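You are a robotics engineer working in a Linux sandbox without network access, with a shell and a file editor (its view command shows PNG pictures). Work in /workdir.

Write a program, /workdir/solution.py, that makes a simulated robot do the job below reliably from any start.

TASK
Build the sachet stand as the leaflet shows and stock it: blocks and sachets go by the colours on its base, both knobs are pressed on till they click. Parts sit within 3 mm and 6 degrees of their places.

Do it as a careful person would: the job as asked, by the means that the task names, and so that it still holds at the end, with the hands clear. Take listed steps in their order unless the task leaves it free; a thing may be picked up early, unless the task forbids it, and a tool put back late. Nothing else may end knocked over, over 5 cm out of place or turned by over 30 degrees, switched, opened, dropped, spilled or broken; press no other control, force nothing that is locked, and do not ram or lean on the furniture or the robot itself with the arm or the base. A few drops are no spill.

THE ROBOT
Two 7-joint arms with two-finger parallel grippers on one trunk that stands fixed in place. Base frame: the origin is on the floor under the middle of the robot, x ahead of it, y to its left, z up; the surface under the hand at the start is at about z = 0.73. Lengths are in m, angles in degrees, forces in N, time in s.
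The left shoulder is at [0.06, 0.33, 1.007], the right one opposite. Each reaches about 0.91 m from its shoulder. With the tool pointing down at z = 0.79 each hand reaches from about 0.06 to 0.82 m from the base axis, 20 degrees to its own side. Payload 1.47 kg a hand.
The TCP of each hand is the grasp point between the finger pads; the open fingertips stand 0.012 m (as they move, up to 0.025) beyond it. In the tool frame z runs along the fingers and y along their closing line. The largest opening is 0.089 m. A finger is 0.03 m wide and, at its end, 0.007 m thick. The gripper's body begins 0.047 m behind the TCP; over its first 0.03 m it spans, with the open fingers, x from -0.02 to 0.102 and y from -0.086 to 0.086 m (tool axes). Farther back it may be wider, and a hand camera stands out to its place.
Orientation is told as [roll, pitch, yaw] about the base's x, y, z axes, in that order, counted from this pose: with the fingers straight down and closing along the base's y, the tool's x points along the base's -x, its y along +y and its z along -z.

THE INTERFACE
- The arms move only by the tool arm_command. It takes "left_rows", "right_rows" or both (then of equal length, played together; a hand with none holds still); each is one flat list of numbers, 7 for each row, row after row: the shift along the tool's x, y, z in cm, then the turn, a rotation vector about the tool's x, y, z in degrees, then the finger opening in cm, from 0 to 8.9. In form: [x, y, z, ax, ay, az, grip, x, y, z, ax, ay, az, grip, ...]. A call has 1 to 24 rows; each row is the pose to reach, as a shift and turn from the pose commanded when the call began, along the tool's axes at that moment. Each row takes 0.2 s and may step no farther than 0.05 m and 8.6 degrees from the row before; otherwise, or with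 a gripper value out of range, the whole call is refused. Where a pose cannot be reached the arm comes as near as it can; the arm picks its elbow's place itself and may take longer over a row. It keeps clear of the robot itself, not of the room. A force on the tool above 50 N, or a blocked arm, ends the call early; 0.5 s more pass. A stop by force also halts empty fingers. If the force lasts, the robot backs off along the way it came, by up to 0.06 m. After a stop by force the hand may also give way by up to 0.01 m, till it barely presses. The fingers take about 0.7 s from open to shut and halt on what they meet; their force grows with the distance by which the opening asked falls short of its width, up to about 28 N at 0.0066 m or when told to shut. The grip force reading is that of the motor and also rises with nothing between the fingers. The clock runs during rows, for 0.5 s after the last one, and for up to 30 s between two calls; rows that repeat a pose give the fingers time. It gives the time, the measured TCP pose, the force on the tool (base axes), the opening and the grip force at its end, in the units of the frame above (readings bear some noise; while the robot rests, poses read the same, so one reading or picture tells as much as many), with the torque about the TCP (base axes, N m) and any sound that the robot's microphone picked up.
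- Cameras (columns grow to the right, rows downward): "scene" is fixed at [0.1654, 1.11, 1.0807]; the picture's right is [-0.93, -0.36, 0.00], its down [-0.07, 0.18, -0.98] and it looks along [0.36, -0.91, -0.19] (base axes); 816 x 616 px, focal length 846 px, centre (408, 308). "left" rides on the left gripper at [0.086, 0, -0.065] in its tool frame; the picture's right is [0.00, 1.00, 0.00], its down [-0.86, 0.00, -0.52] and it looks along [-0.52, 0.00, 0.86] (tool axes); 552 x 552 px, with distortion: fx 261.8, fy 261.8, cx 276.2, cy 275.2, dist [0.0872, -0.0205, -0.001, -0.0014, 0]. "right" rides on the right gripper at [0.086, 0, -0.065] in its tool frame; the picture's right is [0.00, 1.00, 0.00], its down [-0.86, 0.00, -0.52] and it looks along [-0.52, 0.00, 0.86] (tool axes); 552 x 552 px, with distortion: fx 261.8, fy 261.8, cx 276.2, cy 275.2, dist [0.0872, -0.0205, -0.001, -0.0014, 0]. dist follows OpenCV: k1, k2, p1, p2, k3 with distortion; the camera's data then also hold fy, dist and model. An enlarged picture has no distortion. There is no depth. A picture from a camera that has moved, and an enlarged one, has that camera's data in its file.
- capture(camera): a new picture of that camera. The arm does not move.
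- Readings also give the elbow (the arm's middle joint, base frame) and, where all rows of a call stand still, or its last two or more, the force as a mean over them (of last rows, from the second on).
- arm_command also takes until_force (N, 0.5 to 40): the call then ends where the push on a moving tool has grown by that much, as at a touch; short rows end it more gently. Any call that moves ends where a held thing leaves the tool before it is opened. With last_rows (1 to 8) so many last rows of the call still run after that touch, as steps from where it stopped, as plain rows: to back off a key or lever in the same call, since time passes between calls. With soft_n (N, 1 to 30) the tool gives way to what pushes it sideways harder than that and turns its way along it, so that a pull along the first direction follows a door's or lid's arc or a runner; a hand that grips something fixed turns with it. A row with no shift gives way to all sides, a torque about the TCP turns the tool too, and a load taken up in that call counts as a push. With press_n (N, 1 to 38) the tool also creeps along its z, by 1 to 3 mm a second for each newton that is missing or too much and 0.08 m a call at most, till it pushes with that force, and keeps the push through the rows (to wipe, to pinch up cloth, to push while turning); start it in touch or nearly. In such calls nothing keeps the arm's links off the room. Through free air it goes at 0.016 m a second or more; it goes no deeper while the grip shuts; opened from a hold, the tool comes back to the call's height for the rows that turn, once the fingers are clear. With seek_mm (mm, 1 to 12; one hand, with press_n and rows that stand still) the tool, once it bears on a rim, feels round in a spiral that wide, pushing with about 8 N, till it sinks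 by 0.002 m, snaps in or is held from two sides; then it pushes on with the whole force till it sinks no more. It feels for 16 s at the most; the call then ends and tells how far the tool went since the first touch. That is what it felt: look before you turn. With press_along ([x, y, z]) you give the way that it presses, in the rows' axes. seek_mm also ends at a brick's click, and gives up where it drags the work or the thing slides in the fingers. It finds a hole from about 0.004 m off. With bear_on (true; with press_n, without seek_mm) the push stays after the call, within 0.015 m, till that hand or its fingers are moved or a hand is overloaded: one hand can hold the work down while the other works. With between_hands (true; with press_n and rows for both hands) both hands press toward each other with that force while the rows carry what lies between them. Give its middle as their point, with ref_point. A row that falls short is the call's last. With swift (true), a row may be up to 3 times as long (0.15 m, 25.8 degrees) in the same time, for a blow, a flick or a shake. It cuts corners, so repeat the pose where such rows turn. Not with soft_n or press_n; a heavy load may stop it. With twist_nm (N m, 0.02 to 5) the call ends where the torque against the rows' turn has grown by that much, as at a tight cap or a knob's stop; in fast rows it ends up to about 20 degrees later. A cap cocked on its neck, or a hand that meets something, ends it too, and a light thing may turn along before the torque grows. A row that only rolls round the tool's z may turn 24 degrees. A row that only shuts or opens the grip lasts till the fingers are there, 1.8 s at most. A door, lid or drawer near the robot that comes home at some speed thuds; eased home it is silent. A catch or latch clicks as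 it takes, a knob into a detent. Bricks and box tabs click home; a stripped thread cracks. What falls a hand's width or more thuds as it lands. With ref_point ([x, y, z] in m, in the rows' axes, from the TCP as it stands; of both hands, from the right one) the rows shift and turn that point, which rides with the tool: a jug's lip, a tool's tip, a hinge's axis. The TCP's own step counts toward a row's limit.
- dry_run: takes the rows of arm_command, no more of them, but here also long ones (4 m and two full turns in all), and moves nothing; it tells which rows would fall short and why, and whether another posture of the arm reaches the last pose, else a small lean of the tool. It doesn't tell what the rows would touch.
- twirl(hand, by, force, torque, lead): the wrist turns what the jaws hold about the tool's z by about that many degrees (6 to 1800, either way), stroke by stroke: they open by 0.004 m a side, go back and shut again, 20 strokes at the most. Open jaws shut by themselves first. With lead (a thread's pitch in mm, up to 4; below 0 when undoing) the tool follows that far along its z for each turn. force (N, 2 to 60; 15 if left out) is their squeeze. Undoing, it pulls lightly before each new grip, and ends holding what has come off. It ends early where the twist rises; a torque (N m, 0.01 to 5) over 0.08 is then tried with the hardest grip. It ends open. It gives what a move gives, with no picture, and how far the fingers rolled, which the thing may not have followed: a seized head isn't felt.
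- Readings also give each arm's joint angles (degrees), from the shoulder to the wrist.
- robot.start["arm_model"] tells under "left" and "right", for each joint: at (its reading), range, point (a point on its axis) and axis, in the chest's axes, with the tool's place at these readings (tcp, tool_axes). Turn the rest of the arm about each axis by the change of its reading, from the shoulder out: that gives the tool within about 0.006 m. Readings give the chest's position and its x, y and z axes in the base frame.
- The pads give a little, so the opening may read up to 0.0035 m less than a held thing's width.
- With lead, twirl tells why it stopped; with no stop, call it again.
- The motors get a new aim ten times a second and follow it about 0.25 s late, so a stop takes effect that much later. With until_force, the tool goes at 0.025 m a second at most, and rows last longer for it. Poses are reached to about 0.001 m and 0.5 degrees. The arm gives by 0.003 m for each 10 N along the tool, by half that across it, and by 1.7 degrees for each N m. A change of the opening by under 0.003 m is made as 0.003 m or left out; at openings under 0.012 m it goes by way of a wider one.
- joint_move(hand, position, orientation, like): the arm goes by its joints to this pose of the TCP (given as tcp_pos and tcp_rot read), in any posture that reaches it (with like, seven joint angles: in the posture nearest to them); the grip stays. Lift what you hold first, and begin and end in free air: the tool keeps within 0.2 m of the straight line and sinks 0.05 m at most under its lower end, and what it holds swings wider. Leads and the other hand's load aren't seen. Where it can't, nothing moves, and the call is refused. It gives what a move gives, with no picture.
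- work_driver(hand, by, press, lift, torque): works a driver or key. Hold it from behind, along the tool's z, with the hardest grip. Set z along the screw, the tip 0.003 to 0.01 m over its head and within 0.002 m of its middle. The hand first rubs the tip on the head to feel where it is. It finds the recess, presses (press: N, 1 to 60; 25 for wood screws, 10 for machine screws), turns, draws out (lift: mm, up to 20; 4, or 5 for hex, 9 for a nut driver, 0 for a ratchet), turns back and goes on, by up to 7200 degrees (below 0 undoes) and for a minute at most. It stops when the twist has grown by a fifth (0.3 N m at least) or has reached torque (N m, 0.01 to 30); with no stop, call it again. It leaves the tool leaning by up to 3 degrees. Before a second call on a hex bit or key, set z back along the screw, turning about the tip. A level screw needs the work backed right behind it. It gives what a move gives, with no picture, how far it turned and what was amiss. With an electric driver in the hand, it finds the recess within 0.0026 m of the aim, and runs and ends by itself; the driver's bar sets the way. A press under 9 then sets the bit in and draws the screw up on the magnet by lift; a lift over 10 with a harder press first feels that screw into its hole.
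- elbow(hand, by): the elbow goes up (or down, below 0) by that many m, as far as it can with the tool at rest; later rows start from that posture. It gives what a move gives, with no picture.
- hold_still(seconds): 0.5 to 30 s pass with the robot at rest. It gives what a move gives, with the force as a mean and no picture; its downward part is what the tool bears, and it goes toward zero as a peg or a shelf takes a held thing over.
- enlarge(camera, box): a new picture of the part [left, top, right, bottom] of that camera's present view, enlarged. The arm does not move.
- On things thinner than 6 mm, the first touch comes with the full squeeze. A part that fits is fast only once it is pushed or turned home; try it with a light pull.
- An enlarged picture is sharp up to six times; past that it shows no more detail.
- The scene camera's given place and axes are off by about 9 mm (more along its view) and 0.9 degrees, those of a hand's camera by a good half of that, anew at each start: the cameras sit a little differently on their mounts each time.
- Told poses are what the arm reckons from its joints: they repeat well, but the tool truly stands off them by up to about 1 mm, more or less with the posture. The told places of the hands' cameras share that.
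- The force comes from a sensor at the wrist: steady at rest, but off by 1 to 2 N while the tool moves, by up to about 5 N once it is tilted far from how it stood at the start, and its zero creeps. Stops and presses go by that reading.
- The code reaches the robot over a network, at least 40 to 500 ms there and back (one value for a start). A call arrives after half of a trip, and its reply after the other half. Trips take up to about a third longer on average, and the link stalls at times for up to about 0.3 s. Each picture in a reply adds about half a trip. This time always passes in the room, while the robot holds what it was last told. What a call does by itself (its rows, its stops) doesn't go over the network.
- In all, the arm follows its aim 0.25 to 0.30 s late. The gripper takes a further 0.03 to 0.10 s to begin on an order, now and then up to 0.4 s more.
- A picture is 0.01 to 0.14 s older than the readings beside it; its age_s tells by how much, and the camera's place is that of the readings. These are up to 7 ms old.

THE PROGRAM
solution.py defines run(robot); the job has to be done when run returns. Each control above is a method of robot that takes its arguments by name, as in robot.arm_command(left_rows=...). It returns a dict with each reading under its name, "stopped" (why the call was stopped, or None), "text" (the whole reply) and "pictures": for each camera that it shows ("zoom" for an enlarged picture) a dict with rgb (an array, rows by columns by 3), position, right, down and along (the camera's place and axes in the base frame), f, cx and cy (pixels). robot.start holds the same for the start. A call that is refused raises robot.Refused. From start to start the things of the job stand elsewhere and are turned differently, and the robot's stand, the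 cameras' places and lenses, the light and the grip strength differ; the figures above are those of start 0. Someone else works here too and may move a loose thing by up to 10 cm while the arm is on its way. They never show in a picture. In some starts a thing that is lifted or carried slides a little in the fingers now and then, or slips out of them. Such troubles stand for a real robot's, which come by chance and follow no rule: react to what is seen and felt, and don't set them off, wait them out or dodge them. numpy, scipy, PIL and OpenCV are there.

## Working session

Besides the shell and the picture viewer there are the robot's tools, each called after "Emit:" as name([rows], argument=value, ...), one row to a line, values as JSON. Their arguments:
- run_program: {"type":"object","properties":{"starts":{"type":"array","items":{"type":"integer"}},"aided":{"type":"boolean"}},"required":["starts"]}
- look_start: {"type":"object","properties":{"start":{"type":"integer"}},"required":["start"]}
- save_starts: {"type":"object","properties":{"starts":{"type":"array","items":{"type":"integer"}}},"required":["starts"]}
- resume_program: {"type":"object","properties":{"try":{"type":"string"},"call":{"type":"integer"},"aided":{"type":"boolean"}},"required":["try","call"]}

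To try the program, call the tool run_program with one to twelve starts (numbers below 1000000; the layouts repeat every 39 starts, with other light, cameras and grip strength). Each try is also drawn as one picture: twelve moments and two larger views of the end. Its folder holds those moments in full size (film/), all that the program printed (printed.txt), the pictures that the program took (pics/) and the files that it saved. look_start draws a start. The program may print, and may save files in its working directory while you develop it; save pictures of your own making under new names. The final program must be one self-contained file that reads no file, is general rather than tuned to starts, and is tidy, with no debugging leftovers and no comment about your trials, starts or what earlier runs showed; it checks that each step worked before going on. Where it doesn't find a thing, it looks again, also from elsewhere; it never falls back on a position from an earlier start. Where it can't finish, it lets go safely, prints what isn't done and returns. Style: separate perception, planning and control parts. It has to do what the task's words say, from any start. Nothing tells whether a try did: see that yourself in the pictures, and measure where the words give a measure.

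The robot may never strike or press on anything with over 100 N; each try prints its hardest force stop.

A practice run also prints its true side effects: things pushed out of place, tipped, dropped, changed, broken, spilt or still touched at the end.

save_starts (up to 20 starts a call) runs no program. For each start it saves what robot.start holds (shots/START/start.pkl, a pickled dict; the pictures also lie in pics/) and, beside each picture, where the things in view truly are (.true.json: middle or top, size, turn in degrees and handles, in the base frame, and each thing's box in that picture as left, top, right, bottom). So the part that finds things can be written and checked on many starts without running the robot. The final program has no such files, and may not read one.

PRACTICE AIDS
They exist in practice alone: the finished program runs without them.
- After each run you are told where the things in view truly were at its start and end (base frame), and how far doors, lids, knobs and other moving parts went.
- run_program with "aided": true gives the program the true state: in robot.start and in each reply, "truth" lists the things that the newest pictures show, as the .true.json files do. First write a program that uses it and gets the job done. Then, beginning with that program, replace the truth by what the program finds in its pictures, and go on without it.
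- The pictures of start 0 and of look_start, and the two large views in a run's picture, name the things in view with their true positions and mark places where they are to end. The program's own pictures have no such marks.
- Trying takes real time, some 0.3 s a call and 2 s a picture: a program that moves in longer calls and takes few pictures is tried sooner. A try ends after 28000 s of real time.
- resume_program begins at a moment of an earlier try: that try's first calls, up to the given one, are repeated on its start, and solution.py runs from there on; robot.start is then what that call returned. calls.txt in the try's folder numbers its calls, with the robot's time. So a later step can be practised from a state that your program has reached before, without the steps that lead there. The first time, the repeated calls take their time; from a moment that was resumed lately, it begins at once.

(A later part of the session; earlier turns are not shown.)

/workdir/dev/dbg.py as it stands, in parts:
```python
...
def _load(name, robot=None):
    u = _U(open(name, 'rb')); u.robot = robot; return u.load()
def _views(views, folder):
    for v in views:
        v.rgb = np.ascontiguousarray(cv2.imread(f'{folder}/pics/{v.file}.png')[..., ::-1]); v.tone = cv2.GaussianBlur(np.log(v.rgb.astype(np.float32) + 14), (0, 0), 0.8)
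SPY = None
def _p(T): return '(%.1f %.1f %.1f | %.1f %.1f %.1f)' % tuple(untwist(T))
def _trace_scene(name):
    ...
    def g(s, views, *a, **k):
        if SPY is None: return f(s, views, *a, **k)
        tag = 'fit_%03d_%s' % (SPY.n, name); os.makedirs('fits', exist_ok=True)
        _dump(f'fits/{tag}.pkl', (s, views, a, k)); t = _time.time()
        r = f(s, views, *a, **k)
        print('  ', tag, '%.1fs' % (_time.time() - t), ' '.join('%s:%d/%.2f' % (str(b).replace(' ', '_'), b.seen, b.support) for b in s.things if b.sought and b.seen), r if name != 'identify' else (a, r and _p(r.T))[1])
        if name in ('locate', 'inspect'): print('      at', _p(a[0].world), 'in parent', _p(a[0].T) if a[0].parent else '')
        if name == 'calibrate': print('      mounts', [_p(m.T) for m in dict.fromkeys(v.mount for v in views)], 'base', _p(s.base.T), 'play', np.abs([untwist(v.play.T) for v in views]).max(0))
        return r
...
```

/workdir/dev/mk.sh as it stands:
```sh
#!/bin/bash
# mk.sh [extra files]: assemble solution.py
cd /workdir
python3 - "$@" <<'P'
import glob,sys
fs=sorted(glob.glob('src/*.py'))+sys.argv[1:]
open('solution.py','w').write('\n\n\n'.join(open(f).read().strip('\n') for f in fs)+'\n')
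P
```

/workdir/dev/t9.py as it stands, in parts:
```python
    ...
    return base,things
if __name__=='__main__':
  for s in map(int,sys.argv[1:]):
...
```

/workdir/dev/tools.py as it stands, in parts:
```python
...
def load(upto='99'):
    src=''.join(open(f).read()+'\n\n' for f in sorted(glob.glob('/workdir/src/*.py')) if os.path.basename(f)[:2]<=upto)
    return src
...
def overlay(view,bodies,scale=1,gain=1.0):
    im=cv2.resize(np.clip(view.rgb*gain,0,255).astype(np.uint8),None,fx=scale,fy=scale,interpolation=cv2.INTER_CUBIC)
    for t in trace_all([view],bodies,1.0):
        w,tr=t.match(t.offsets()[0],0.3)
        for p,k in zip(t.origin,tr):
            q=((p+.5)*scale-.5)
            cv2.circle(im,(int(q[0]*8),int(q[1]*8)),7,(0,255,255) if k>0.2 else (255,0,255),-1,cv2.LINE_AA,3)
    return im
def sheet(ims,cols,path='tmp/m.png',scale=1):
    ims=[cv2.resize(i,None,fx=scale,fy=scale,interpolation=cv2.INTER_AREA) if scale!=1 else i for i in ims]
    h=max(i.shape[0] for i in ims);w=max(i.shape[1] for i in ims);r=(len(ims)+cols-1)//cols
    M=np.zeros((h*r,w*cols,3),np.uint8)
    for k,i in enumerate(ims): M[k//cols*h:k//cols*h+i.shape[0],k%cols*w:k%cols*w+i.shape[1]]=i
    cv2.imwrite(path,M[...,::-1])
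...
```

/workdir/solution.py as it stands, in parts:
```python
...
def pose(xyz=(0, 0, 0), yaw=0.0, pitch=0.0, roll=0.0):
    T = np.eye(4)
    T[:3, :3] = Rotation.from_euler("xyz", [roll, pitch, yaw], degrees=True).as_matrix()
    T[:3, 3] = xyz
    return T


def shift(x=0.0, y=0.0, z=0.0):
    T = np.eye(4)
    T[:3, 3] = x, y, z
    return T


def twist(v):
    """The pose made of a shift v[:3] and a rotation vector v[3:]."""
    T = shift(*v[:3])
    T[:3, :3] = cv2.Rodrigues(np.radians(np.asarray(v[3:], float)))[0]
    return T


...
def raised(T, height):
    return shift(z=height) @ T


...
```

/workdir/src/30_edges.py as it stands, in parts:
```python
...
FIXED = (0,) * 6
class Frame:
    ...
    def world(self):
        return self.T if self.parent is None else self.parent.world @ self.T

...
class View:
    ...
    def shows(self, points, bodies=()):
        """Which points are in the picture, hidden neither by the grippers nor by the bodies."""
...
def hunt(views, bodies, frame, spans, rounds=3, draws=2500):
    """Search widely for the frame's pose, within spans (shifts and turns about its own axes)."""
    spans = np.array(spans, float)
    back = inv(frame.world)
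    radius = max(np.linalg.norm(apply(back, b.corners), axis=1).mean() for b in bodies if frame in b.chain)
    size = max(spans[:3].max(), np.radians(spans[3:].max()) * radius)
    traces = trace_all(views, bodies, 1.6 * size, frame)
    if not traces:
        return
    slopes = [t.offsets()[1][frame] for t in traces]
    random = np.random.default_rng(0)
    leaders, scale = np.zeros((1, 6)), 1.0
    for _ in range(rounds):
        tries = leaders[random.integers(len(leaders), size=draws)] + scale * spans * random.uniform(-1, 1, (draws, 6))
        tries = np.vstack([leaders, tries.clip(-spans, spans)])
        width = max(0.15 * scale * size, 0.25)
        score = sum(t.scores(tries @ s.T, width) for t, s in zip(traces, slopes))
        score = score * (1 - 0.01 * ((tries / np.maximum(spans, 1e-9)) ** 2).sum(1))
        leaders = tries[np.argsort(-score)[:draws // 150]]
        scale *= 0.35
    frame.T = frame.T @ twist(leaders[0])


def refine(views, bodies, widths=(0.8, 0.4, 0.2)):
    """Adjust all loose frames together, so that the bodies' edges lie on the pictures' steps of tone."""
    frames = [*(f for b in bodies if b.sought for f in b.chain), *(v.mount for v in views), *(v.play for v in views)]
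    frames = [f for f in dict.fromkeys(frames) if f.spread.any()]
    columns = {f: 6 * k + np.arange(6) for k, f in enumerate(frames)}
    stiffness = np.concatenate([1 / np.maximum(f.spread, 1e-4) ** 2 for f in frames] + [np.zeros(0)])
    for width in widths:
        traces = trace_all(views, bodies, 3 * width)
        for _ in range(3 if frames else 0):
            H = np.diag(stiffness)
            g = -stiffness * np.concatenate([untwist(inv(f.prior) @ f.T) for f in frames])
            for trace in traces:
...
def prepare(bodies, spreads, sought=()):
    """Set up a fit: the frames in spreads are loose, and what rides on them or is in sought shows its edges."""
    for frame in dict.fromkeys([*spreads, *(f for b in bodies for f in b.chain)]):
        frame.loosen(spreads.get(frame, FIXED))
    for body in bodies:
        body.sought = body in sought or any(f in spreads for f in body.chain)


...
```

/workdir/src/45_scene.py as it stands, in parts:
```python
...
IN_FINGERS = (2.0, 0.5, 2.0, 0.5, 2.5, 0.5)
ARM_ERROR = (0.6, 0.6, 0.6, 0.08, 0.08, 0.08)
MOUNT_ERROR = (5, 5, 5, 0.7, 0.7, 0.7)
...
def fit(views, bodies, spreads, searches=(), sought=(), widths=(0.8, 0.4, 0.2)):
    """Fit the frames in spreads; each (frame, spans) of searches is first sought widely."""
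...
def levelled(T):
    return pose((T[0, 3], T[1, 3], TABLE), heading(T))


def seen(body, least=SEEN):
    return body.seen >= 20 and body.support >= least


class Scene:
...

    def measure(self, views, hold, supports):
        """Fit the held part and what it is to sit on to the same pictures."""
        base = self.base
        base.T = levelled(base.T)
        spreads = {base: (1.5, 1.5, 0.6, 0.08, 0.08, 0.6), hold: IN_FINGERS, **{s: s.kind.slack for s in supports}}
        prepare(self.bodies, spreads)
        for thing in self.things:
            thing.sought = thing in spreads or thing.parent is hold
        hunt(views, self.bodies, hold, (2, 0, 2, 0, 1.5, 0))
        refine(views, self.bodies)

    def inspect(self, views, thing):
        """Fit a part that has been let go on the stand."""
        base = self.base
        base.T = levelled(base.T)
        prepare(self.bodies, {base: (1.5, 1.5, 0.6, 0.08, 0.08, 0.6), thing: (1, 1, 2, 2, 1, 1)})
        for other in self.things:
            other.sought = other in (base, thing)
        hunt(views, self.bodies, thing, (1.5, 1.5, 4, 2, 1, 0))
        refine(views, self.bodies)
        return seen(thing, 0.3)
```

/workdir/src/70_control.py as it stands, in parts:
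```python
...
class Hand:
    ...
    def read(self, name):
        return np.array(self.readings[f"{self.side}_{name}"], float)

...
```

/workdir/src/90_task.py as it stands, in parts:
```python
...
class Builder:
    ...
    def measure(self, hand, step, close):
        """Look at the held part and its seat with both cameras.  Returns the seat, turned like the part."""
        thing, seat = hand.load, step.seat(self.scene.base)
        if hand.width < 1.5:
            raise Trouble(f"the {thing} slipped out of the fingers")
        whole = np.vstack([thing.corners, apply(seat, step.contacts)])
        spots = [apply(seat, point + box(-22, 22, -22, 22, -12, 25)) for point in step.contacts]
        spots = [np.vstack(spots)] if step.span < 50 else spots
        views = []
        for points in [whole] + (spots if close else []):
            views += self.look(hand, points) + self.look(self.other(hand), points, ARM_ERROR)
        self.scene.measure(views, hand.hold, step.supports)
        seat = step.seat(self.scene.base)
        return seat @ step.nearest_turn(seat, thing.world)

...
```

```bash
cd /workdir && cut -c1-260 runs/011_start0/printed.txt | head -90
```

```text
   fit_006_identify 0.8s base:716/0.50 (581.0 39.0 730.0 | 0.0 0.0 97.6)
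   fit_033_calibrate 1.6s base:12238/0.89 True
      mounts ['(1.4 -0.5 7.6 | 0.4 -0.1 -0.0)', '(-4.0 1.8 -2.0 | -0.2 0.0 0.3)'] base (587.0 39.3 730.0 | 0.0 0.0 97.5) play [0.19 0.48 0.27 0.07 0.02 0.02]
   fit_033_identify 5.8s rack_of_boards:747/0.61 sign:331/0.69 end_board:799/0.72 end_board:1088/0.80 side_rail:396/0.93 side_rail:471/0.75 (594.8 291.7 730.0 | -0.0 -0.0 0.1)
   fit_033_identify 2.7s rack_of_sachets:1343/0.83 sachet:196/0.51 sachet:156/0.66 sachet:134/0.54 sachet:129/0.22 sachet:176/0.60 sachet:194/0.72 (594.9 -234.5 730.2 | 0.1 -0.0 -180.0)
   fit_033_identify 1.4s red_block:1579/0.91 (454.7 -144.9 729.8 | 0.0 -0.0 167.4)
   fit_033_identify 1.3s green_block:1576/0.78 (715.9 -55.8 729.9 | 0.0 0.0 5.7)
   fit_033_identify 1.4s blue_block:1394/0.88 (644.2 -151.4 729.9 | 0.0 -0.0 177.3)
   fit_033_identify 2.4s top_bar:1985/0.81 (459.0 63.3 730.0 | -0.0 -0.0 98.0)
   fit_033_identify 0.6s knob:364/0.86 (698.7 127.0 730.0 | 0.0 -0.0 2.5)
   fit_033_identify 0.6s knob:390/0.85 (718.9 34.8 730.0 | 0.0 -0.0 2.4)
== #33 54s blue block right tilt 0 bite 26 at 0 open 89/86 drop 0 cost 0.8 (0.1s)
   fit_036_locate 0.1s blue_block:365/1.00 True
      at (643.8 -152.5 729.8 | -0.0 -0.0 177.2) in parent 
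   fit_038_locate 0.0s blue_block:364/1.00 True
      at (643.9 -152.5 729.8 | -0.0 -0.0 177.3) in parent 
   #39 85s r [ 642.9 -153.1  755.6] F [-0.1, 0.0, -0.1] T [0.01, -0.02, 0.0] w 0.0888  
   #41 88s r [ 643.4 -152.7  776.2] F [-0.2, 0.3, -0.6] T [-0.04, -0.03, 0.0] w 0.074  
   fit_044_measure 0.1s base:397/0.85 blue_block:570/0.98 None
      miss (0.1 -1.7 29.3 | 0.1 -0.2 0.1) hold (0.7 -0.5 0.2 | 0.1 -0.0 -0.0) err [0.1  0.07 0.07 0.14 0.09 0.17] base (586.8 38.0 729.7 | -0.1 0.0 97.5)
   fit_049_measure 0.2s base:798/0.84 blue_block:1072/0.97 None
      miss (0.5 -0.0 8.8 | -0.0 0.0 -0.1) hold (0.7 -0.5 0.3 | 0.2 -0.1 0.1) err [0.07 0.05 0.05 0.11 0.07 0.13] base (586.8 38.2 729.9 | -0.1 0.0 97.5)
   #50 96s r [596.2 -28.6 766.8] F [-0.4, 0.1, 0.5] T [0.01, -0.03, -0.01] w 0.074 stopped in row 12 (right hand): the force on the tool change 
   fit_054_inspect 0.1s base:409/0.85 blue_block:631/0.98 True
      at (595.9 -28.0 740.7 | -0.2 0.0 -172.6) in parent (-66.7 -0.4 11.1 | 0.0 -0.2 89.9)
fitted: blue block
== #54 99s red block right tilt 0 bite 26 at 0 open 89/86 drop 0 cost 0.7 (0.0s)
   fit_056_locate 0.1s red_block:365/1.00 True
      at (454.6 -146.2 729.6 | -0.0 -0.0 167.5) in parent 
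   fit_058_locate 0.1s red_block:364/1.00 True
      at (454.3 -146.1 729.7 | -0.0 -0.1 167.5) in parent 
   #59 106s r [ 454.  -146.7  756.2] F [-0.1, 0.2, -0.2] T [-0.02, -0.03, 0.01] w 0.0888  
   #61 109s r [ 453.7 -146.4  775.3] F [-0.2, 0.0, -0.8] T [0.01, -0.04, -0.01] w 0.074  
   fit_064_measure 0.1s base:339/0.84 red_block:532/0.98 None
      miss (0.3 -0.9 29.4 | -0.2 -0.2 -0.0) hold (0.6 -0.5 0.7 | 0.0 -0.0 0.1) err [0.09 0.06 0.07 0.13 0.1  0.15] base (586.7 38.2 730.2 | -0.0 0.0 97.5)
   fit_069_measure 0.2s base:835/0.82 red_block:1042/0.97 None
      miss (0.3 -0.1 9.3 | -0.3 -0.3 -0.3) hold (0.8 -0.5 0.6 | 0.1 0.1 0.3) err [0.07 0.05 0.05 0.1  0.07 0.12] base (587.1 38.1 729.9 | -0.0 -0.0 97.5)
   #70 118s r [587.5  37.3 767.6] F [-0.4, 0.1, 0.2] T [-0.01, -0.03, 0.0] w 0.074 stopped in row 12 (right hand): the force on the tool change 
   fit_074_inspect 0.1s base:441/0.84 red_block:624/0.98 True
      at (587.1 37.9 740.8 | -0.2 -0.3 -172.0) in parent (-0.4 -0.1 11.1 | 0.2 -0.0 90.5)
fitted: red block
== #74 121s green block right tilt 20 bite 26 at 0 open 89/86 drop 0 cost 3.8 (0.2s)
   fit_076_locate 0.1s green_block:294/1.00 True
      at (715.8 -56.6 729.9 | 0.0 0.0 5.7) in parent 
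   fit_078_locate 0.1s green_block:356/0.96 True
      at (715.7 -56.6 729.7 | 0.0 0.0 5.7) in parent 
   #79 128s r [716.1 -62.2 760.6] F [-0.7, -0.2, -0.1] T [0.04, -0.11, -0.05] w 0.0888  
   #81 132s r [716.4 -63.  781.3] F [-0.8, -0.4, -0.5] T [0.06, -0.12, -0.07] w 0.074  
   fit_084_measure 0.1s base:323/0.57 green_block:654/0.36 None
      miss (-0.9 1.8 30.5 | -0.1 0.7 -0.0) hold (1.8 -0.3 0.3 | 0.4 -0.4 -0.1) err [0.12 0.12 0.13 0.22 0.15 0.22] base (587.0 38.4 729.8 | 0.0 0.0 97.5)
   fit_089_measure 0.2s base:764/0.54 green_block:1304/0.40 None
      miss (1.3 0.9 14.6 | -0.2 0.1 -0.2) hold (2.1 -0.2 -0.1 | 0.6 -0.5 0.1) err [0.09 0.09 0.09 0.18 0.1  0.18] base (587.1 38.5 729.3 | 0.0 0.1 97.5)
   #90 139s r [580.7  98.2 785. ] F [-0.7, -0.2, 0.3] T [0.03, -0.14, -0.06] w 0.074 stopped in row 2 (right hand): the force on the tool changed 
   fit_095_measure 0.2s base:765/0.55 green_block:1306/0.40 None
      miss (1.1 0.7 14.7 | -0.4 0.2 -0.4) hold (2.1 -0.1 -0.2 | 0.7 -0.8 0.3) err [0.09 0.09 0.09 0.18 0.1  0.17] base (587.2 38.4 729.2 | 0.0 0.1 97.5)
   #96 142s r [580.4  97.9 785. ] F [-0.8, -0.4, 0.4] T [0.05, -0.13, -0.06] w 0.074 stopped in row 2 (right hand): the force on the tool changed 
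   fit_101_measure 0.2s base:765/0.56 green_block:1306/0.41 None
      miss (1.1 0.4 14.3 | -0.5 0.3 -0.5) hold (2.0 -0.3 -0.2 | 0.9 -0.9 0.5) err [0.09 0.09 0.09 0.17 0.1  0.17] base (587.0 38.1 729.5 | 0.0 0.0 97.5)
   #102 145s r [579.4  97.4 784.5] F [-0.4, -0.2, 0.0] T [0.01, -0.06, -0.05] w 0.074 stopped in row 2 (right hand): the force on the tool changed 
   fit_107_measure 0.2s base:763/0.65 green_block:1304/0.42 None
      miss (-0.7 -0.2 13.7 | -0.7 0.3 0.2) hold (1.9 -0.5 -0.3 | 1.1 -1.7 0.7) err [0.09 0.09 0.09 0.17 0.11 0.17] base (587.0 38.5 729.8 | -0.0 -0.0 97.5)
   #108 148s r [580.5  97.7 784.6] F [-0.5, 0.0, 0.4] T [0.04, -0.14, -0.06] w 0.074 stopped in row 3 (right hand): the force on the tool changed 
   fit_113_measure 0.2s base:750/0.89 green_block:1374/0.39 None
      miss (-1.8 -1.3 15.5 | -1.1 -0.1 -0.2) hold (2.3 -1.2 -0.9 | 1.4 -2.9 0.9) err [0.09 0.09 0.1  0.17 0.12 0.16] base (587.6 38.6 728.4 | -0.0 0.1 97.5)
   #114 152s r [579.9  96.  783. ] F [-2.2, -0.2, -0.3] T [-0.02, -0.03, -0.09] w 0.074 stopped in row 2 (right hand): the force on the tool changed 
   fit_119_measure 0.3s base:766/0.88 green_block:1381/0.51 None
      miss (-1.4 0.7 8.5 | 0.1 -0.3 1.0) hold (2.0 -1.9 2.1 | 0.9 -3.3 0.9) err [0.08 0.07 0.08 0.15 0.11 0.15] base (589.6 39.1 729.3 | -0.1 0.0 96.4)
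   #120 156s r [583.4  96.9 780.3] F [-2.3, 0.2, 0.4] T [0.01, -0.04, -0.09] w 0.074 stopped in row 6 (right hand): the force on the tool changed 
   fit_125_measure 0.2s base:746/0.88 green_block:1362/0.64 None
      miss (-2.1 0.9 8.0 | 1.2 -0.6 0.9) hold (2.1 -2.6 2.1 | 0.8 -2.2 0.5) err [0.1  0.1  0.09 0.13 0.11 0.14] base (590.3 39.2 730.1 | 0.0 -0.0 95.9)
   #126 160s r [586.9  96.8 780.2] F [-1.6, 0.1, -0.1] T [0.0, -0.06, -0.07] w 0.074 stopped in row 6 (right hand): the force on the tool changed 
   fit_131_measure 0.3s base:765/0.87 green_block:1357/0.59 None
      miss (-0.8 1.0 11.6 | 0.6 -0.7 0.9) hold (2.6 -3.1 1.6 | 0.7 -1.5 0.5) err [0.09 0.09 0.09 0.12 0.1  0.14] base (592.9 39.4 729.8 | 0.0 -0.0 94.8)
   #132 163s r [589.   96.7 784.7] F [-1.2, -0.6, 1.9] T [0.1, -0.2, -0.06] w 0.074 stopped in row 3 (right hand): the force on the tool changed 
Traceback (most recent call last):
  File "solution.py", line 1678, in run
    else: _run(SPY)
          ~~~~^^^^^
  File "solution.py", line 1590, in run
    builder.build()
    ~~~~~~~~~~~~~^^
  File "solution.py", line 1569, in build
    self.fit_part(step)
    ~~~~~~~~~~~~~^^^^^^
  File "solution.py", line 1563, in fit_part
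    self.insert(step, plan)
    ~~~~~~~~~~~^^^^^^^^^^^^
  File "solution.py", line 1546, in insert
    raise Trouble(f"the {thing} does not go in")
<run_path>.Trouble: the green block does not go in
```

View /workdir/runs/011_start0/film.png

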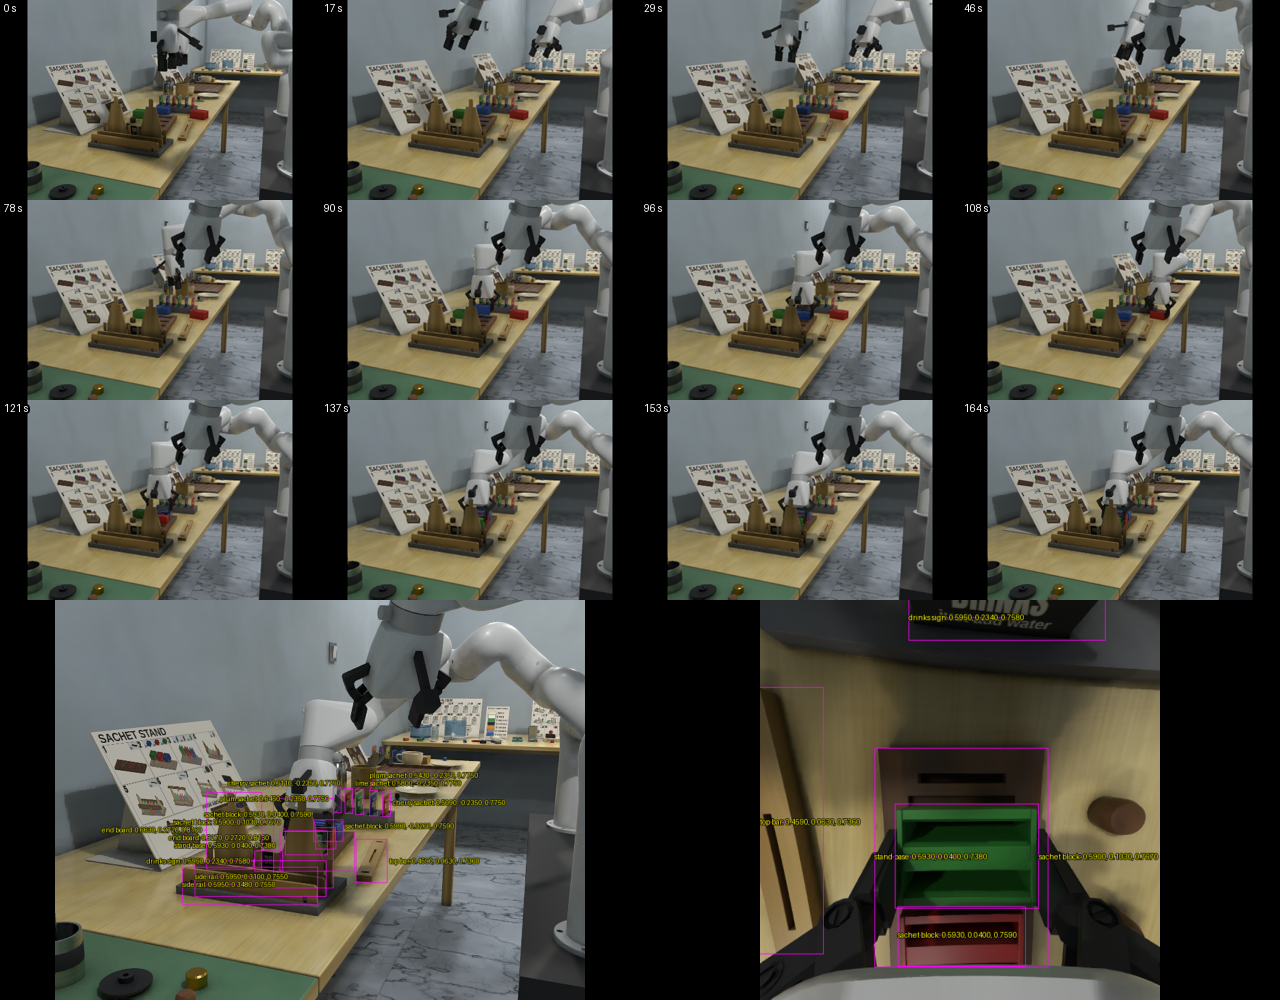

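```bash
cd /workdir && cat > dev/rp.py <<'E'
"""replay tools: from rp import *; sc,views,a,k=fitcase('011_start0',84)"""
from tools import *
exec(compile(open('/workdir/dev/dbg.py').read(),'dbg','exec'),globals())
def rundir(r):
    r=str(r); return (glob.glob(f'/workdir/runs/{r}') or glob.glob(f'/workdir/runs/{int(r):03d}_*'))[0]
def fitcase(run,n,which=0):
    d=rundir(run); f=sorted(glob.glob(f'{d}/fits/fit_{n:03d}_*.pkl'))[which]
    sc,views,a,k=_load(f); _views(views,d); return sc,views,a,k,f.split('_')[-1][:-4]
def report(sc): return ' '.join('%s:%d/%.2f' % (str(b).replace(' ', '_'), b.seen, b.support) for b in sc.things if b.sought and b.seen)
if __name__=='__main__':
    ims=[]
    for n in sys.argv[2:]:
        sc,views,a,k,name=fitcase(sys.argv[1],int(n)); r=getattr(sc,name)(views,*a,**k); print(name,r,report(sc))
        ims+=[overlay(v,sc.bodies,gain=1.3) for v in views]
    sheet(ims,min(3,len(ims)) if len(ims)!=4 else 2)
E
python3 dev/rp.py 11 84 89
```

```text
[ WARN:0@0.281] global loadsave.cpp:275 findDecoder imread_('/workdir/runs/011_start0/pics/084_zoom.png'): can't open/read file: check file path/integrity
Traceback (most recent call last):
  File "/workdir/dev/rp.py", line 13, in <module>
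    sc,views,a,k,name=fitcase(sys.argv[1],int(n)); r=getattr(sc,name)(views,*a,**k); print(name,r,report(sc))
                      ~~~~~~~^^^^^^^^^^^^^^^^^^^^
  File "/workdir/dev/rp.py", line 8, in fitcase
    sc,views,a,k=_load(f); _views(views,d); return sc,views,a,k,f.split('_')[-1][:-4]
                           ~~~~~~^^^^^^^^^
  File "dbg", line 49, in _views
TypeError: 'NoneType' object is not subscriptable
```

View /workdir/tmp/m.png

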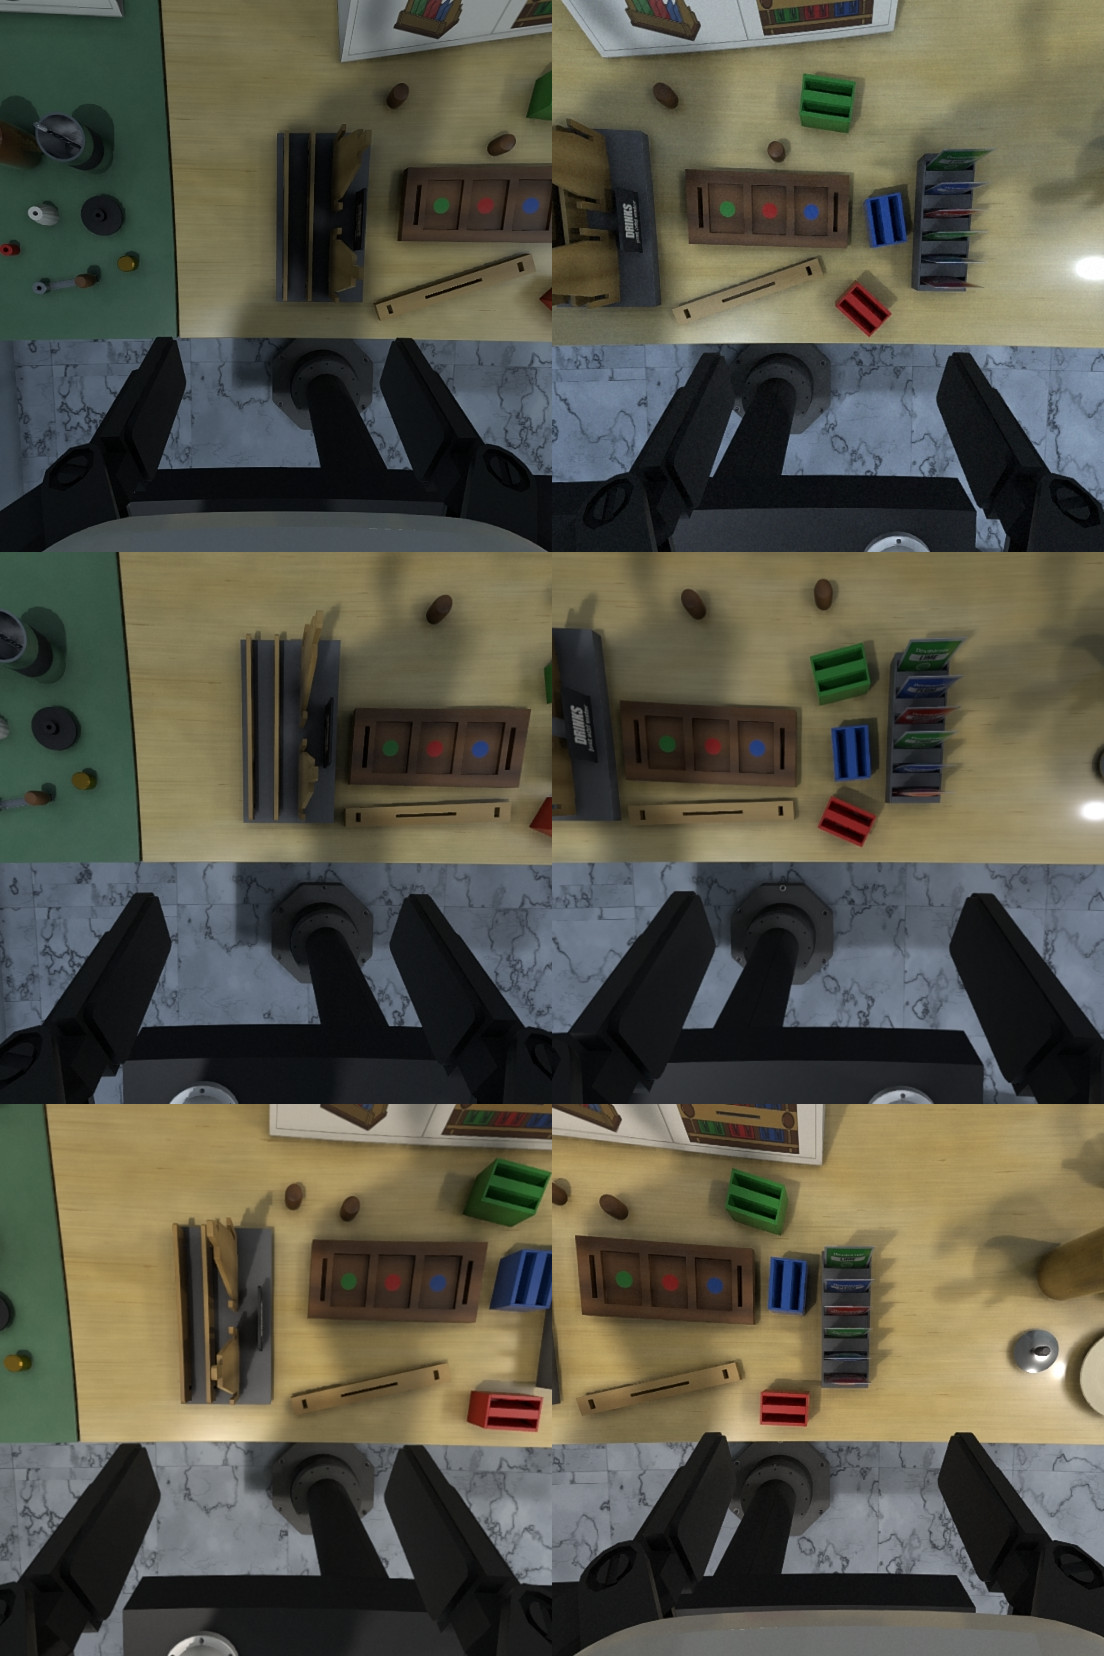

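```bash
cd /workdir && ls runs/011_start0/pics | grep png | tr '\n' ' '; sed -n 78,92p runs/011_start0/calls.txt
```

```text
000_left.png 000_right.png 000_scene.png 006_left.png 007_right.png 012_left.png 014_zoom.png 016_left.png 017_zoom.png 020_left.png 021_zoom.png 023_left.png 024_zoom.png 028_right.png 029_zoom.png 032_right.png 033_zoom.png 035_right.png 036_zoom.png 039_right.png 040_zoom.png 044_zoom.png 046_zoom.png 053_zoom.png 054_zoom.png 056_zoom.png 057_zoom.png 058_zoom.png 059_zoom.png 064_zoom.png 065_zoom.png 068_zoom.png 070_zoom.png 076_zoom.png 077_zoom.png 080_zoom.png 081_zoom.png 082_zoom.png 083_zoom.png 088_zoom.png 089_zoom.png 091_zoom.png 093_zoom.png 099_zoom.png 100_zoom.png 103_zoom.png 104_zoom.png 105_zoom.png 106_zoom.png 109_zoom.png 110_zoom.png 111_zoom.png 112_zoom.png 115_zoom.png 116_zoom.png 117_zoom.png 118_zoom.png 122_zoom.png 123_zoom.png 124_zoom.png 125_zoom.png 128_zoom.png 129_zoom.png 130_zoom.png 131_zoom.png 135_zoom.png 136_zoom.png 137_zoom.png 138_zoom.png 141_zoom.png 142_zoom.png 143_zoom.png 144_zoom.png 147_zoom.png 149_zoom.png 150_zoom.png 151_zoom.png 78 125.7 s enlarge
79 128.2 s arm_command
80 130.2 s arm_command
81 131.6 s arm_command
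82 134.7 s arm_command
83 134.8 s enlarge
84 135.0 s enlarge
85 136.6 s arm_command
86 136.7 s enlarge
87 136.8 s enlarge
88 137.0 s enlarge
89 137.2 s enlarge
90 138.7 s arm_command
91 139.9 s arm_command
92 140.0 s enlarge
```

```bash
cd /workdir && python3 - <<'E'
p='dev/dbg.py'; s=open(p).read()
s=s.replace('''    for v in views:
        v.rgb = np.ascontiguousarray(cv2.imread(f'{folder}/pics/{v.file}.png')[..., ::-1]);''','''    calls = [int(l.split()[0]) for l in open(folder + '/calls.txt') if l.split()[-1] in ('enlarge', 'capture')]
    files = dict(zip(calls[::-1], sorted((f for f in os.listdir(folder + '/pics') if f.endswith('png')), key=lambda f: -int(f.split('_')[0]))))
    for v in views:
        v.rgb = np.ascontiguousarray(cv2.imread(f'{folder}/pics/' + files[int(v.file.split('_')[0])])[..., ::-1]);''')
open(p,'w').write(s)
E
python3 dev/rp.py 11 84 89
```

```text
measure None base:323/0.57 green_block:654/0.36
measure None base:764/0.54 green_block:1304/0.40
```

View /workdir/tmp/m.png

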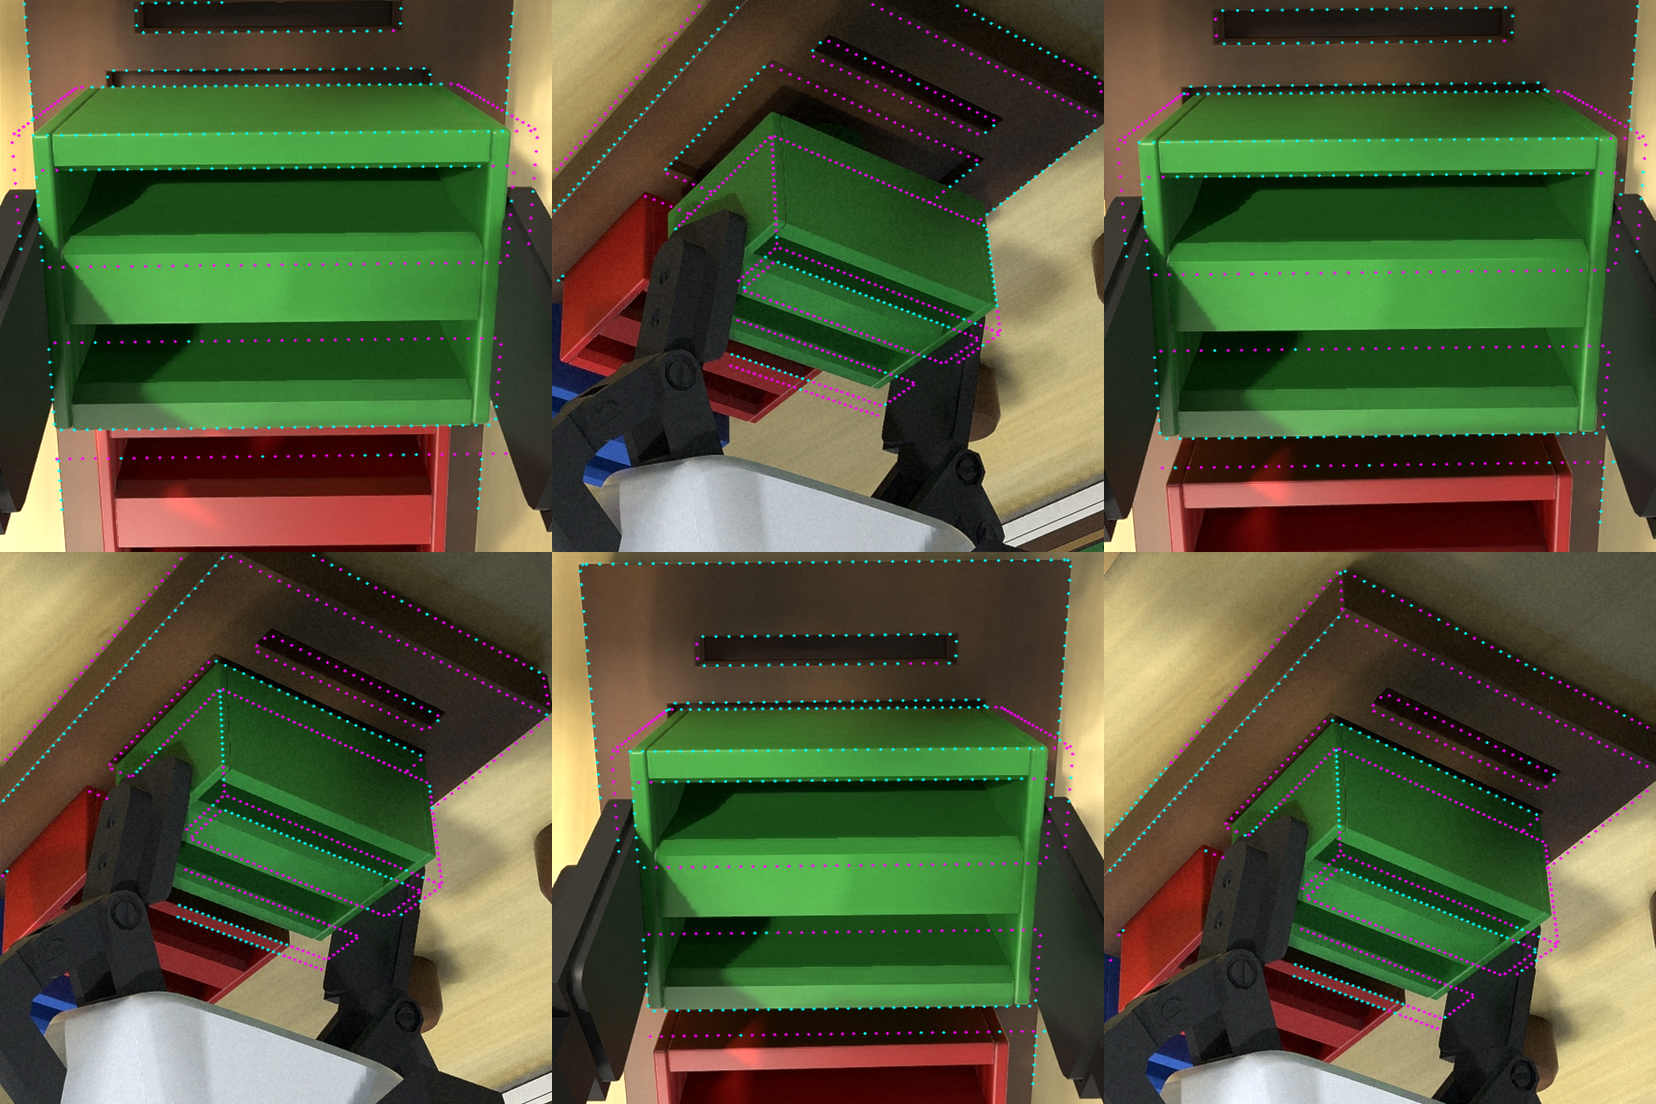

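```bash
cd /workdir && python3 - <<'E'
p='src/30_edges.py'; s=open(p).read()
s=s.replace('''    """Search widely for the frame's pose, within spans (shifts and turns about its own axes)."""''','''    """Search widely for the frame's pose, within spans (shifts and turns about its own axes).  Returns the fit."""''')
s=s.replace('''    if not traces:
        return
    slopes''','''    if not traces:
        return 0.0
    slopes''')
s=s.replace('''    frame.T = frame.T @ twist(leaders[0])
''','''    frame.T = frame.T @ twist(leaders[0])
    return score.max() / (sum(t.count for t in traces) + 30)


def hunt_from(views, bodies, frame, starts, spans):
    """Search from each of the starting poses, first widely and then closely, and keep the best."""
    results = []
    for T in starts:
        frame.T = T.copy()
        hunt(views, bodies, frame, spans, draws=1500)
        results.append((hunt(views, bodies, frame, np.array(spans) / 5, 2, 600), frame.T))
    frame.T = max(results, key=lambda r: r[0])[1]
    frame.prior = frame.T.copy()
''')
open(p,'w').write(s)
p='src/45_scene.py'; s=open(p).read()
a=s.index('    def measure('); b=s.index('    def inspect(')
s=s[:a]+'''    def fit_stand(self, views, supports=(), mover=None, spread=FIXED):
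        """Fit the base and the supports on it; with them, whatever rides on the frame mover."""
        base = self.base
        base.T = levelled(base.T)
        spreads = {base: STAND_ERROR, **{s: s.kind.slack for s in supports}}
        prepare(self.bodies, {**spreads, mover: spread} if mover else spreads)
        for thing in self.things:
            thing.sought = thing in spreads or mover in thing.chain
        refine(views, self.bodies)

    def measure(self, views, load, supports):
        """Fit the held part, which may have slid in the fingers, and what it is to sit on.  Tells whether it shows."""
        hold, before = load.parent, load.support
        self.fit_stand(views, supports)
        load.sought = True
        down = -hold.world[2, :3] * [1, 0, 1]
        starts = [hold.T @ shift(*(slid * down)) @ pose(pitch=turn) for slid, turn in SLIDES]
        hunt_from(views, self.bodies, hold, starts, (5, 0.6, 5, 0, 5, 0))
        self.fit_stand(views, supports, hold, IN_FINGERS)
        return seen(load)

    def inspect(self, views, thing):
        """Fit a part that has been let go on the stand.  Tells whether it shows."""
        self.fit_stand(views)
        thing.sought = True
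        hunt_from(views, self.bodies, thing, [thing.T, raised(thing.T, thing.kind.entry)], (1.5, 1.5, 4, 3, 2, 0))
        self.fit_stand(views, (), thing, (1, 1, 2, 2, 1, 1))
        return seen(thing)
'''
s=s.replace("hold, before = load.parent, load.support","hold = load.parent")
s=s.replace('''ARM_ERROR =''','''SLIDES = ((0, 0), (8, 0), (16, 0), (4, 9), (4, -9))
STAND_ERROR = (1.5, 1.5, 0.6, 0.08, 0.08, 0.6)
ARM_ERROR =''')
open(p,'w').write(s)
p='src/90_task.py'; s=open(p).read()
s=s.replace("self.scene.measure(views, hand.hold, step.supports)","self.scene.measure(views, thing, step.supports)")
open(p,'w').write(s)
E
cat > dev/t12.py <<'E'
from rp import *
for n in (44,49,84,89,113):
    sc,views,a,k,name=fitcase(11,n); load=[t for t in sc.things if t.parent is a[0]][0]; t=time.time()
    r=sc.measure(views,load,a[1]); print(n,r,report(sc),_p(a[0].T),round(time.time()-t,1))
E
python3 dev/t12.py
cat > dev/res.sh <<'E'
#!/bin/bash
# res.sh RUN CALL : build solution.py for resuming
cd /workdir; d=$(ls -d runs/$(printf %03d $1)_*${3:-}); echo "RESUME='/workdir/$d/state_$(printf %03d $2).pkl'" > tmp/res.py; dev/mk.sh dev/dbg.py tmp/res.py; basename $d
E
chmod +x dev/res.sh; dev/res.sh 11 74
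```

```text
011_start0Traceback (most recent call last):
  File "/workdir/dev/t12.py", line 4, in <module>
    r=sc.measure(views,load,a[1]); print(n,r,report(sc),_p(a[0].T),round(time.time()-t,1))
                                                        ^^
NameError: name '_p' is not defined. Did you mean: 'np'?
```

```bash
cd /workdir && sed -i 's/^def rundir/P=_p; load_=_load\ndef rundir/' dev/rp.py && sed -i 's/_p(/P(/' dev/t12.py && python3 dev/t12.py
```

```text
44 True base:397/0.85 blue_block:570/0.98 (0.7 -0.5 0.2 | 0.2 -0.0 0.0) 0.4
49 True base:798/0.84 blue_block:1072/0.97 (0.7 -0.5 0.3 | 0.2 -0.1 0.1) 0.7
84 True base:325/0.86 green_block:645/0.95 (-3.2 -0.5 7.8 | 0.4 0.1 -0.0) 0.4
89 True base:764/0.88 green_block:1292/0.96 (-3.1 -0.5 7.7 | 0.4 -0.1 0.0) 0.8
113 True base:752/0.87 green_block:1118/0.96 (-2.8 -0.5 6.9 | 0.7 -3.2 0.1) 0.8
```

Emit:
resume_program(try="011_start0", call=74)

```text
start 0: the program ran to its end; ended at 371 s after 204 calls; force stops 0; side effects: st lime0 is still touched; picture: runs/012_start0/film.png
truly, at the start (base frame, m): stand base middle [0.587, 0.039, 0.738], turned -83.0 degrees; end board middle [0.527, 0.272, 0.816], turned 0.0 degrees; side rail middle [0.595, 0.348, 0.755], turned 0.0 degrees; end board middle [0.663, 0.272, 0.816], turned 0.0 degrees; side rail middle [0.595, 0.31, 0.755], turned 0.0 degrees; top bar middle [0.459, 0.063, 0.736], turned -82.0 degrees; drinks sign middle [0.595, 0.234, 0.758], turned 0.0 degrees; sachet block middle [0.716, -0.056, 0.748], turned 6.0 degrees; lime sachet middle [0.58, -0.235, 0.775], turned -90.0 degrees; lime sachet middle [0.682, -0.235, 0.775], turned -90.0 degrees; sachet block middle [0.455, -0.145, 0.748], turned -12.0 degrees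; cherry sachet middle [0.509, -0.235, 0.775], turned -90.0 degrees; cherry sachet middle [0.611, -0.235, 0.775], turned -90.0 degrees; sachet block middle [0.644, -0.151, 0.748], turned -3.0 degrees; plum sachet middle [0.543, -0.235, 0.775], turned -90.0 degrees; plum sachet middle [0.645, -0.235, 0.775], turned -90.0 degrees
truly, at the end (base frame, m): stand base middle [0.587, 0.039, 0.738], turned -83.0 degrees; end board middle [0.527, 0.272, 0.816], turned 0.0 degrees; side rail middle [0.595, 0.348, 0.755], turned 0.0 degrees; end board middle [0.663, 0.272, 0.816], turned 0.0 degrees; side rail middle [0.595, 0.31, 0.755], turned 0.0 degrees; top bar middle [0.459, 0.063, 0.736], turned -82.0 degrees; drinks sign middle [0.595, 0.234, 0.758], turned 0.0 degrees; sachet block middle [0.579, 0.104, 0.759], turned 7.0 degrees; lime sachet middle [0.584, 0.088, 0.826], turned -172.0 degrees; lime sachet middle [0.578, 0.116, 0.786], turned -173.0 degrees; sachet block middle [0.587, 0.039, 0.759], turned 8.0 degrees; cherry sachet middle [0.588, 0.026, 0.786], turned -172.0 degrees; cherry sachet middle [0.585, 0.053, 0.786], turned -172.0 degrees; sachet block middle [0.596, -0.027, 0.759], turned 7.0 degrees; plum sachet middle [0.598, -0.042, 0.786], turned -173.0 degrees; plum sachet middle [0.594, -0.012, 0.786], turned -173.0 degrees
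, 0.01] w 0.0052 stopped in row 13 (right hand): the force on the tool change 
   fit_252_measure 0.4s base:506/0.90 green_sachet:275/0.79 green_block:786/0.94 True
      miss (-0.3 0.0 38.0 | -0.2 0.8 -0.3) hold (-0.5 -0.6 7.7 | 0.5 -2.0 0.2) err [0.21 0.1  0.3  0.16 0.23 0.18] base (587.4 39.6 729.5 | -0.1 0.0 97.8)
   #253 348s r [575.7  89.8 864.8] F [-1.0, 0.4, 0.9] T [0.01, -0.08, 0.01] w 0.0052 stopped in row 12 (right hand): the force on the tool change 
   fit_258_measure 0.4s base:502/0.89 green_sachet:278/0.85 green_block:780/0.95 True
      miss (-0.7 0.1 40.1 | -0.1 0.5 0.4) hold (-0.2 -0.7 3.0 | 0.6 -1.5 0.1) err [0.21 0.11 0.3  0.12 0.2  0.18] base (587.2 39.5 729.8 | -0.0 0.1 97.8)
   #259 353s r [574.6  90.3 864.7] F [-0.8, 0.5, 0.9] T [-0.02, -0.04, 0.01] w 0.0052 stopped in row 11 (right hand): the force on the tool change 
   fit_264_measure 0.4s base:508/0.89 green_sachet:270/0.72 green_block:745/0.94 True
      miss (1.3 1.6 31.2 | 0.2 -0.1 -0.1) hold (-0.6 -0.5 7.9 | 0.5 -1.4 0.0) err [0.21 0.1  0.31 0.27 0.28 0.18] base (587.4 39.3 729.8 | -0.0 0.0 97.8)
   #265 359s r [576.5  90.3 864.9] F [-0.3, 0.6, 0.6] T [0.01, -0.1, 0.01] w 0.0052 stopped in row 12 (right hand): the force on the tool change 
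   fit_270_measure 0.4s base:503/0.90 green_sachet:275/0.82 green_block:787/0.95 True
      miss (0.4 -0.6 34.2 | -0.5 -0.7 0.3) hold (-0.7 -0.5 9.1 | 0.7 -1.5 0.1) err [0.21 0.1  0.35 0.15 0.23 0.18] base (587.4 39.4 729.7 | -0.1 0.0 97.8)
   #271 364s r [573.6  89.5 864.8] F [-1.0, 0.2, 1.2] T [-0.01, -0.05, 0.0] w 0.0052 stopped in row 12 (right hand): the force on the tool change 
   fit_276_measure 0.4s base:506/0.89 green_sachet:288/0.76 green_block:783/0.95 True
      miss (1.1 -0.0 38.9 | -0.2 0.4 -0.2) hold (-0.7 -0.5 5.8 | 1.3 -1.2 0.1) err [0.21 0.11 0.35 0.13 0.22 0.18] base (587.7 39.4 729.6 | -0.1 0.1 97.8)
   #277 370s r [577.3  91.1 864.7] F [-0.3, 0.5, 0.7] T [0.04, -0.05, 0.01] w 0.0052 stopped in row 12 (right hand): the force on the tool change 
Traceback (most recent call last):
  File "solution.py", line 1700, in run
    b.build()
    ~~~~~~~^^
  File "solution.py", line 1590, in build
    self.fit_part(step)
    ~~~~~~~~~~~~~^^^^^^
  File "solution.py", line 1584, in fit_part
    self.insert(step, plan)
    ~~~~~~~~~~~^^^^^^^^^^^^
  File "solution.py", line 1567, in insert
    raise Trouble(f"the {thing} does not go in")
<run_path>.Trouble: the green sachet does not go in
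END calls 278 sim 371.2 real 154 waiting 140
```

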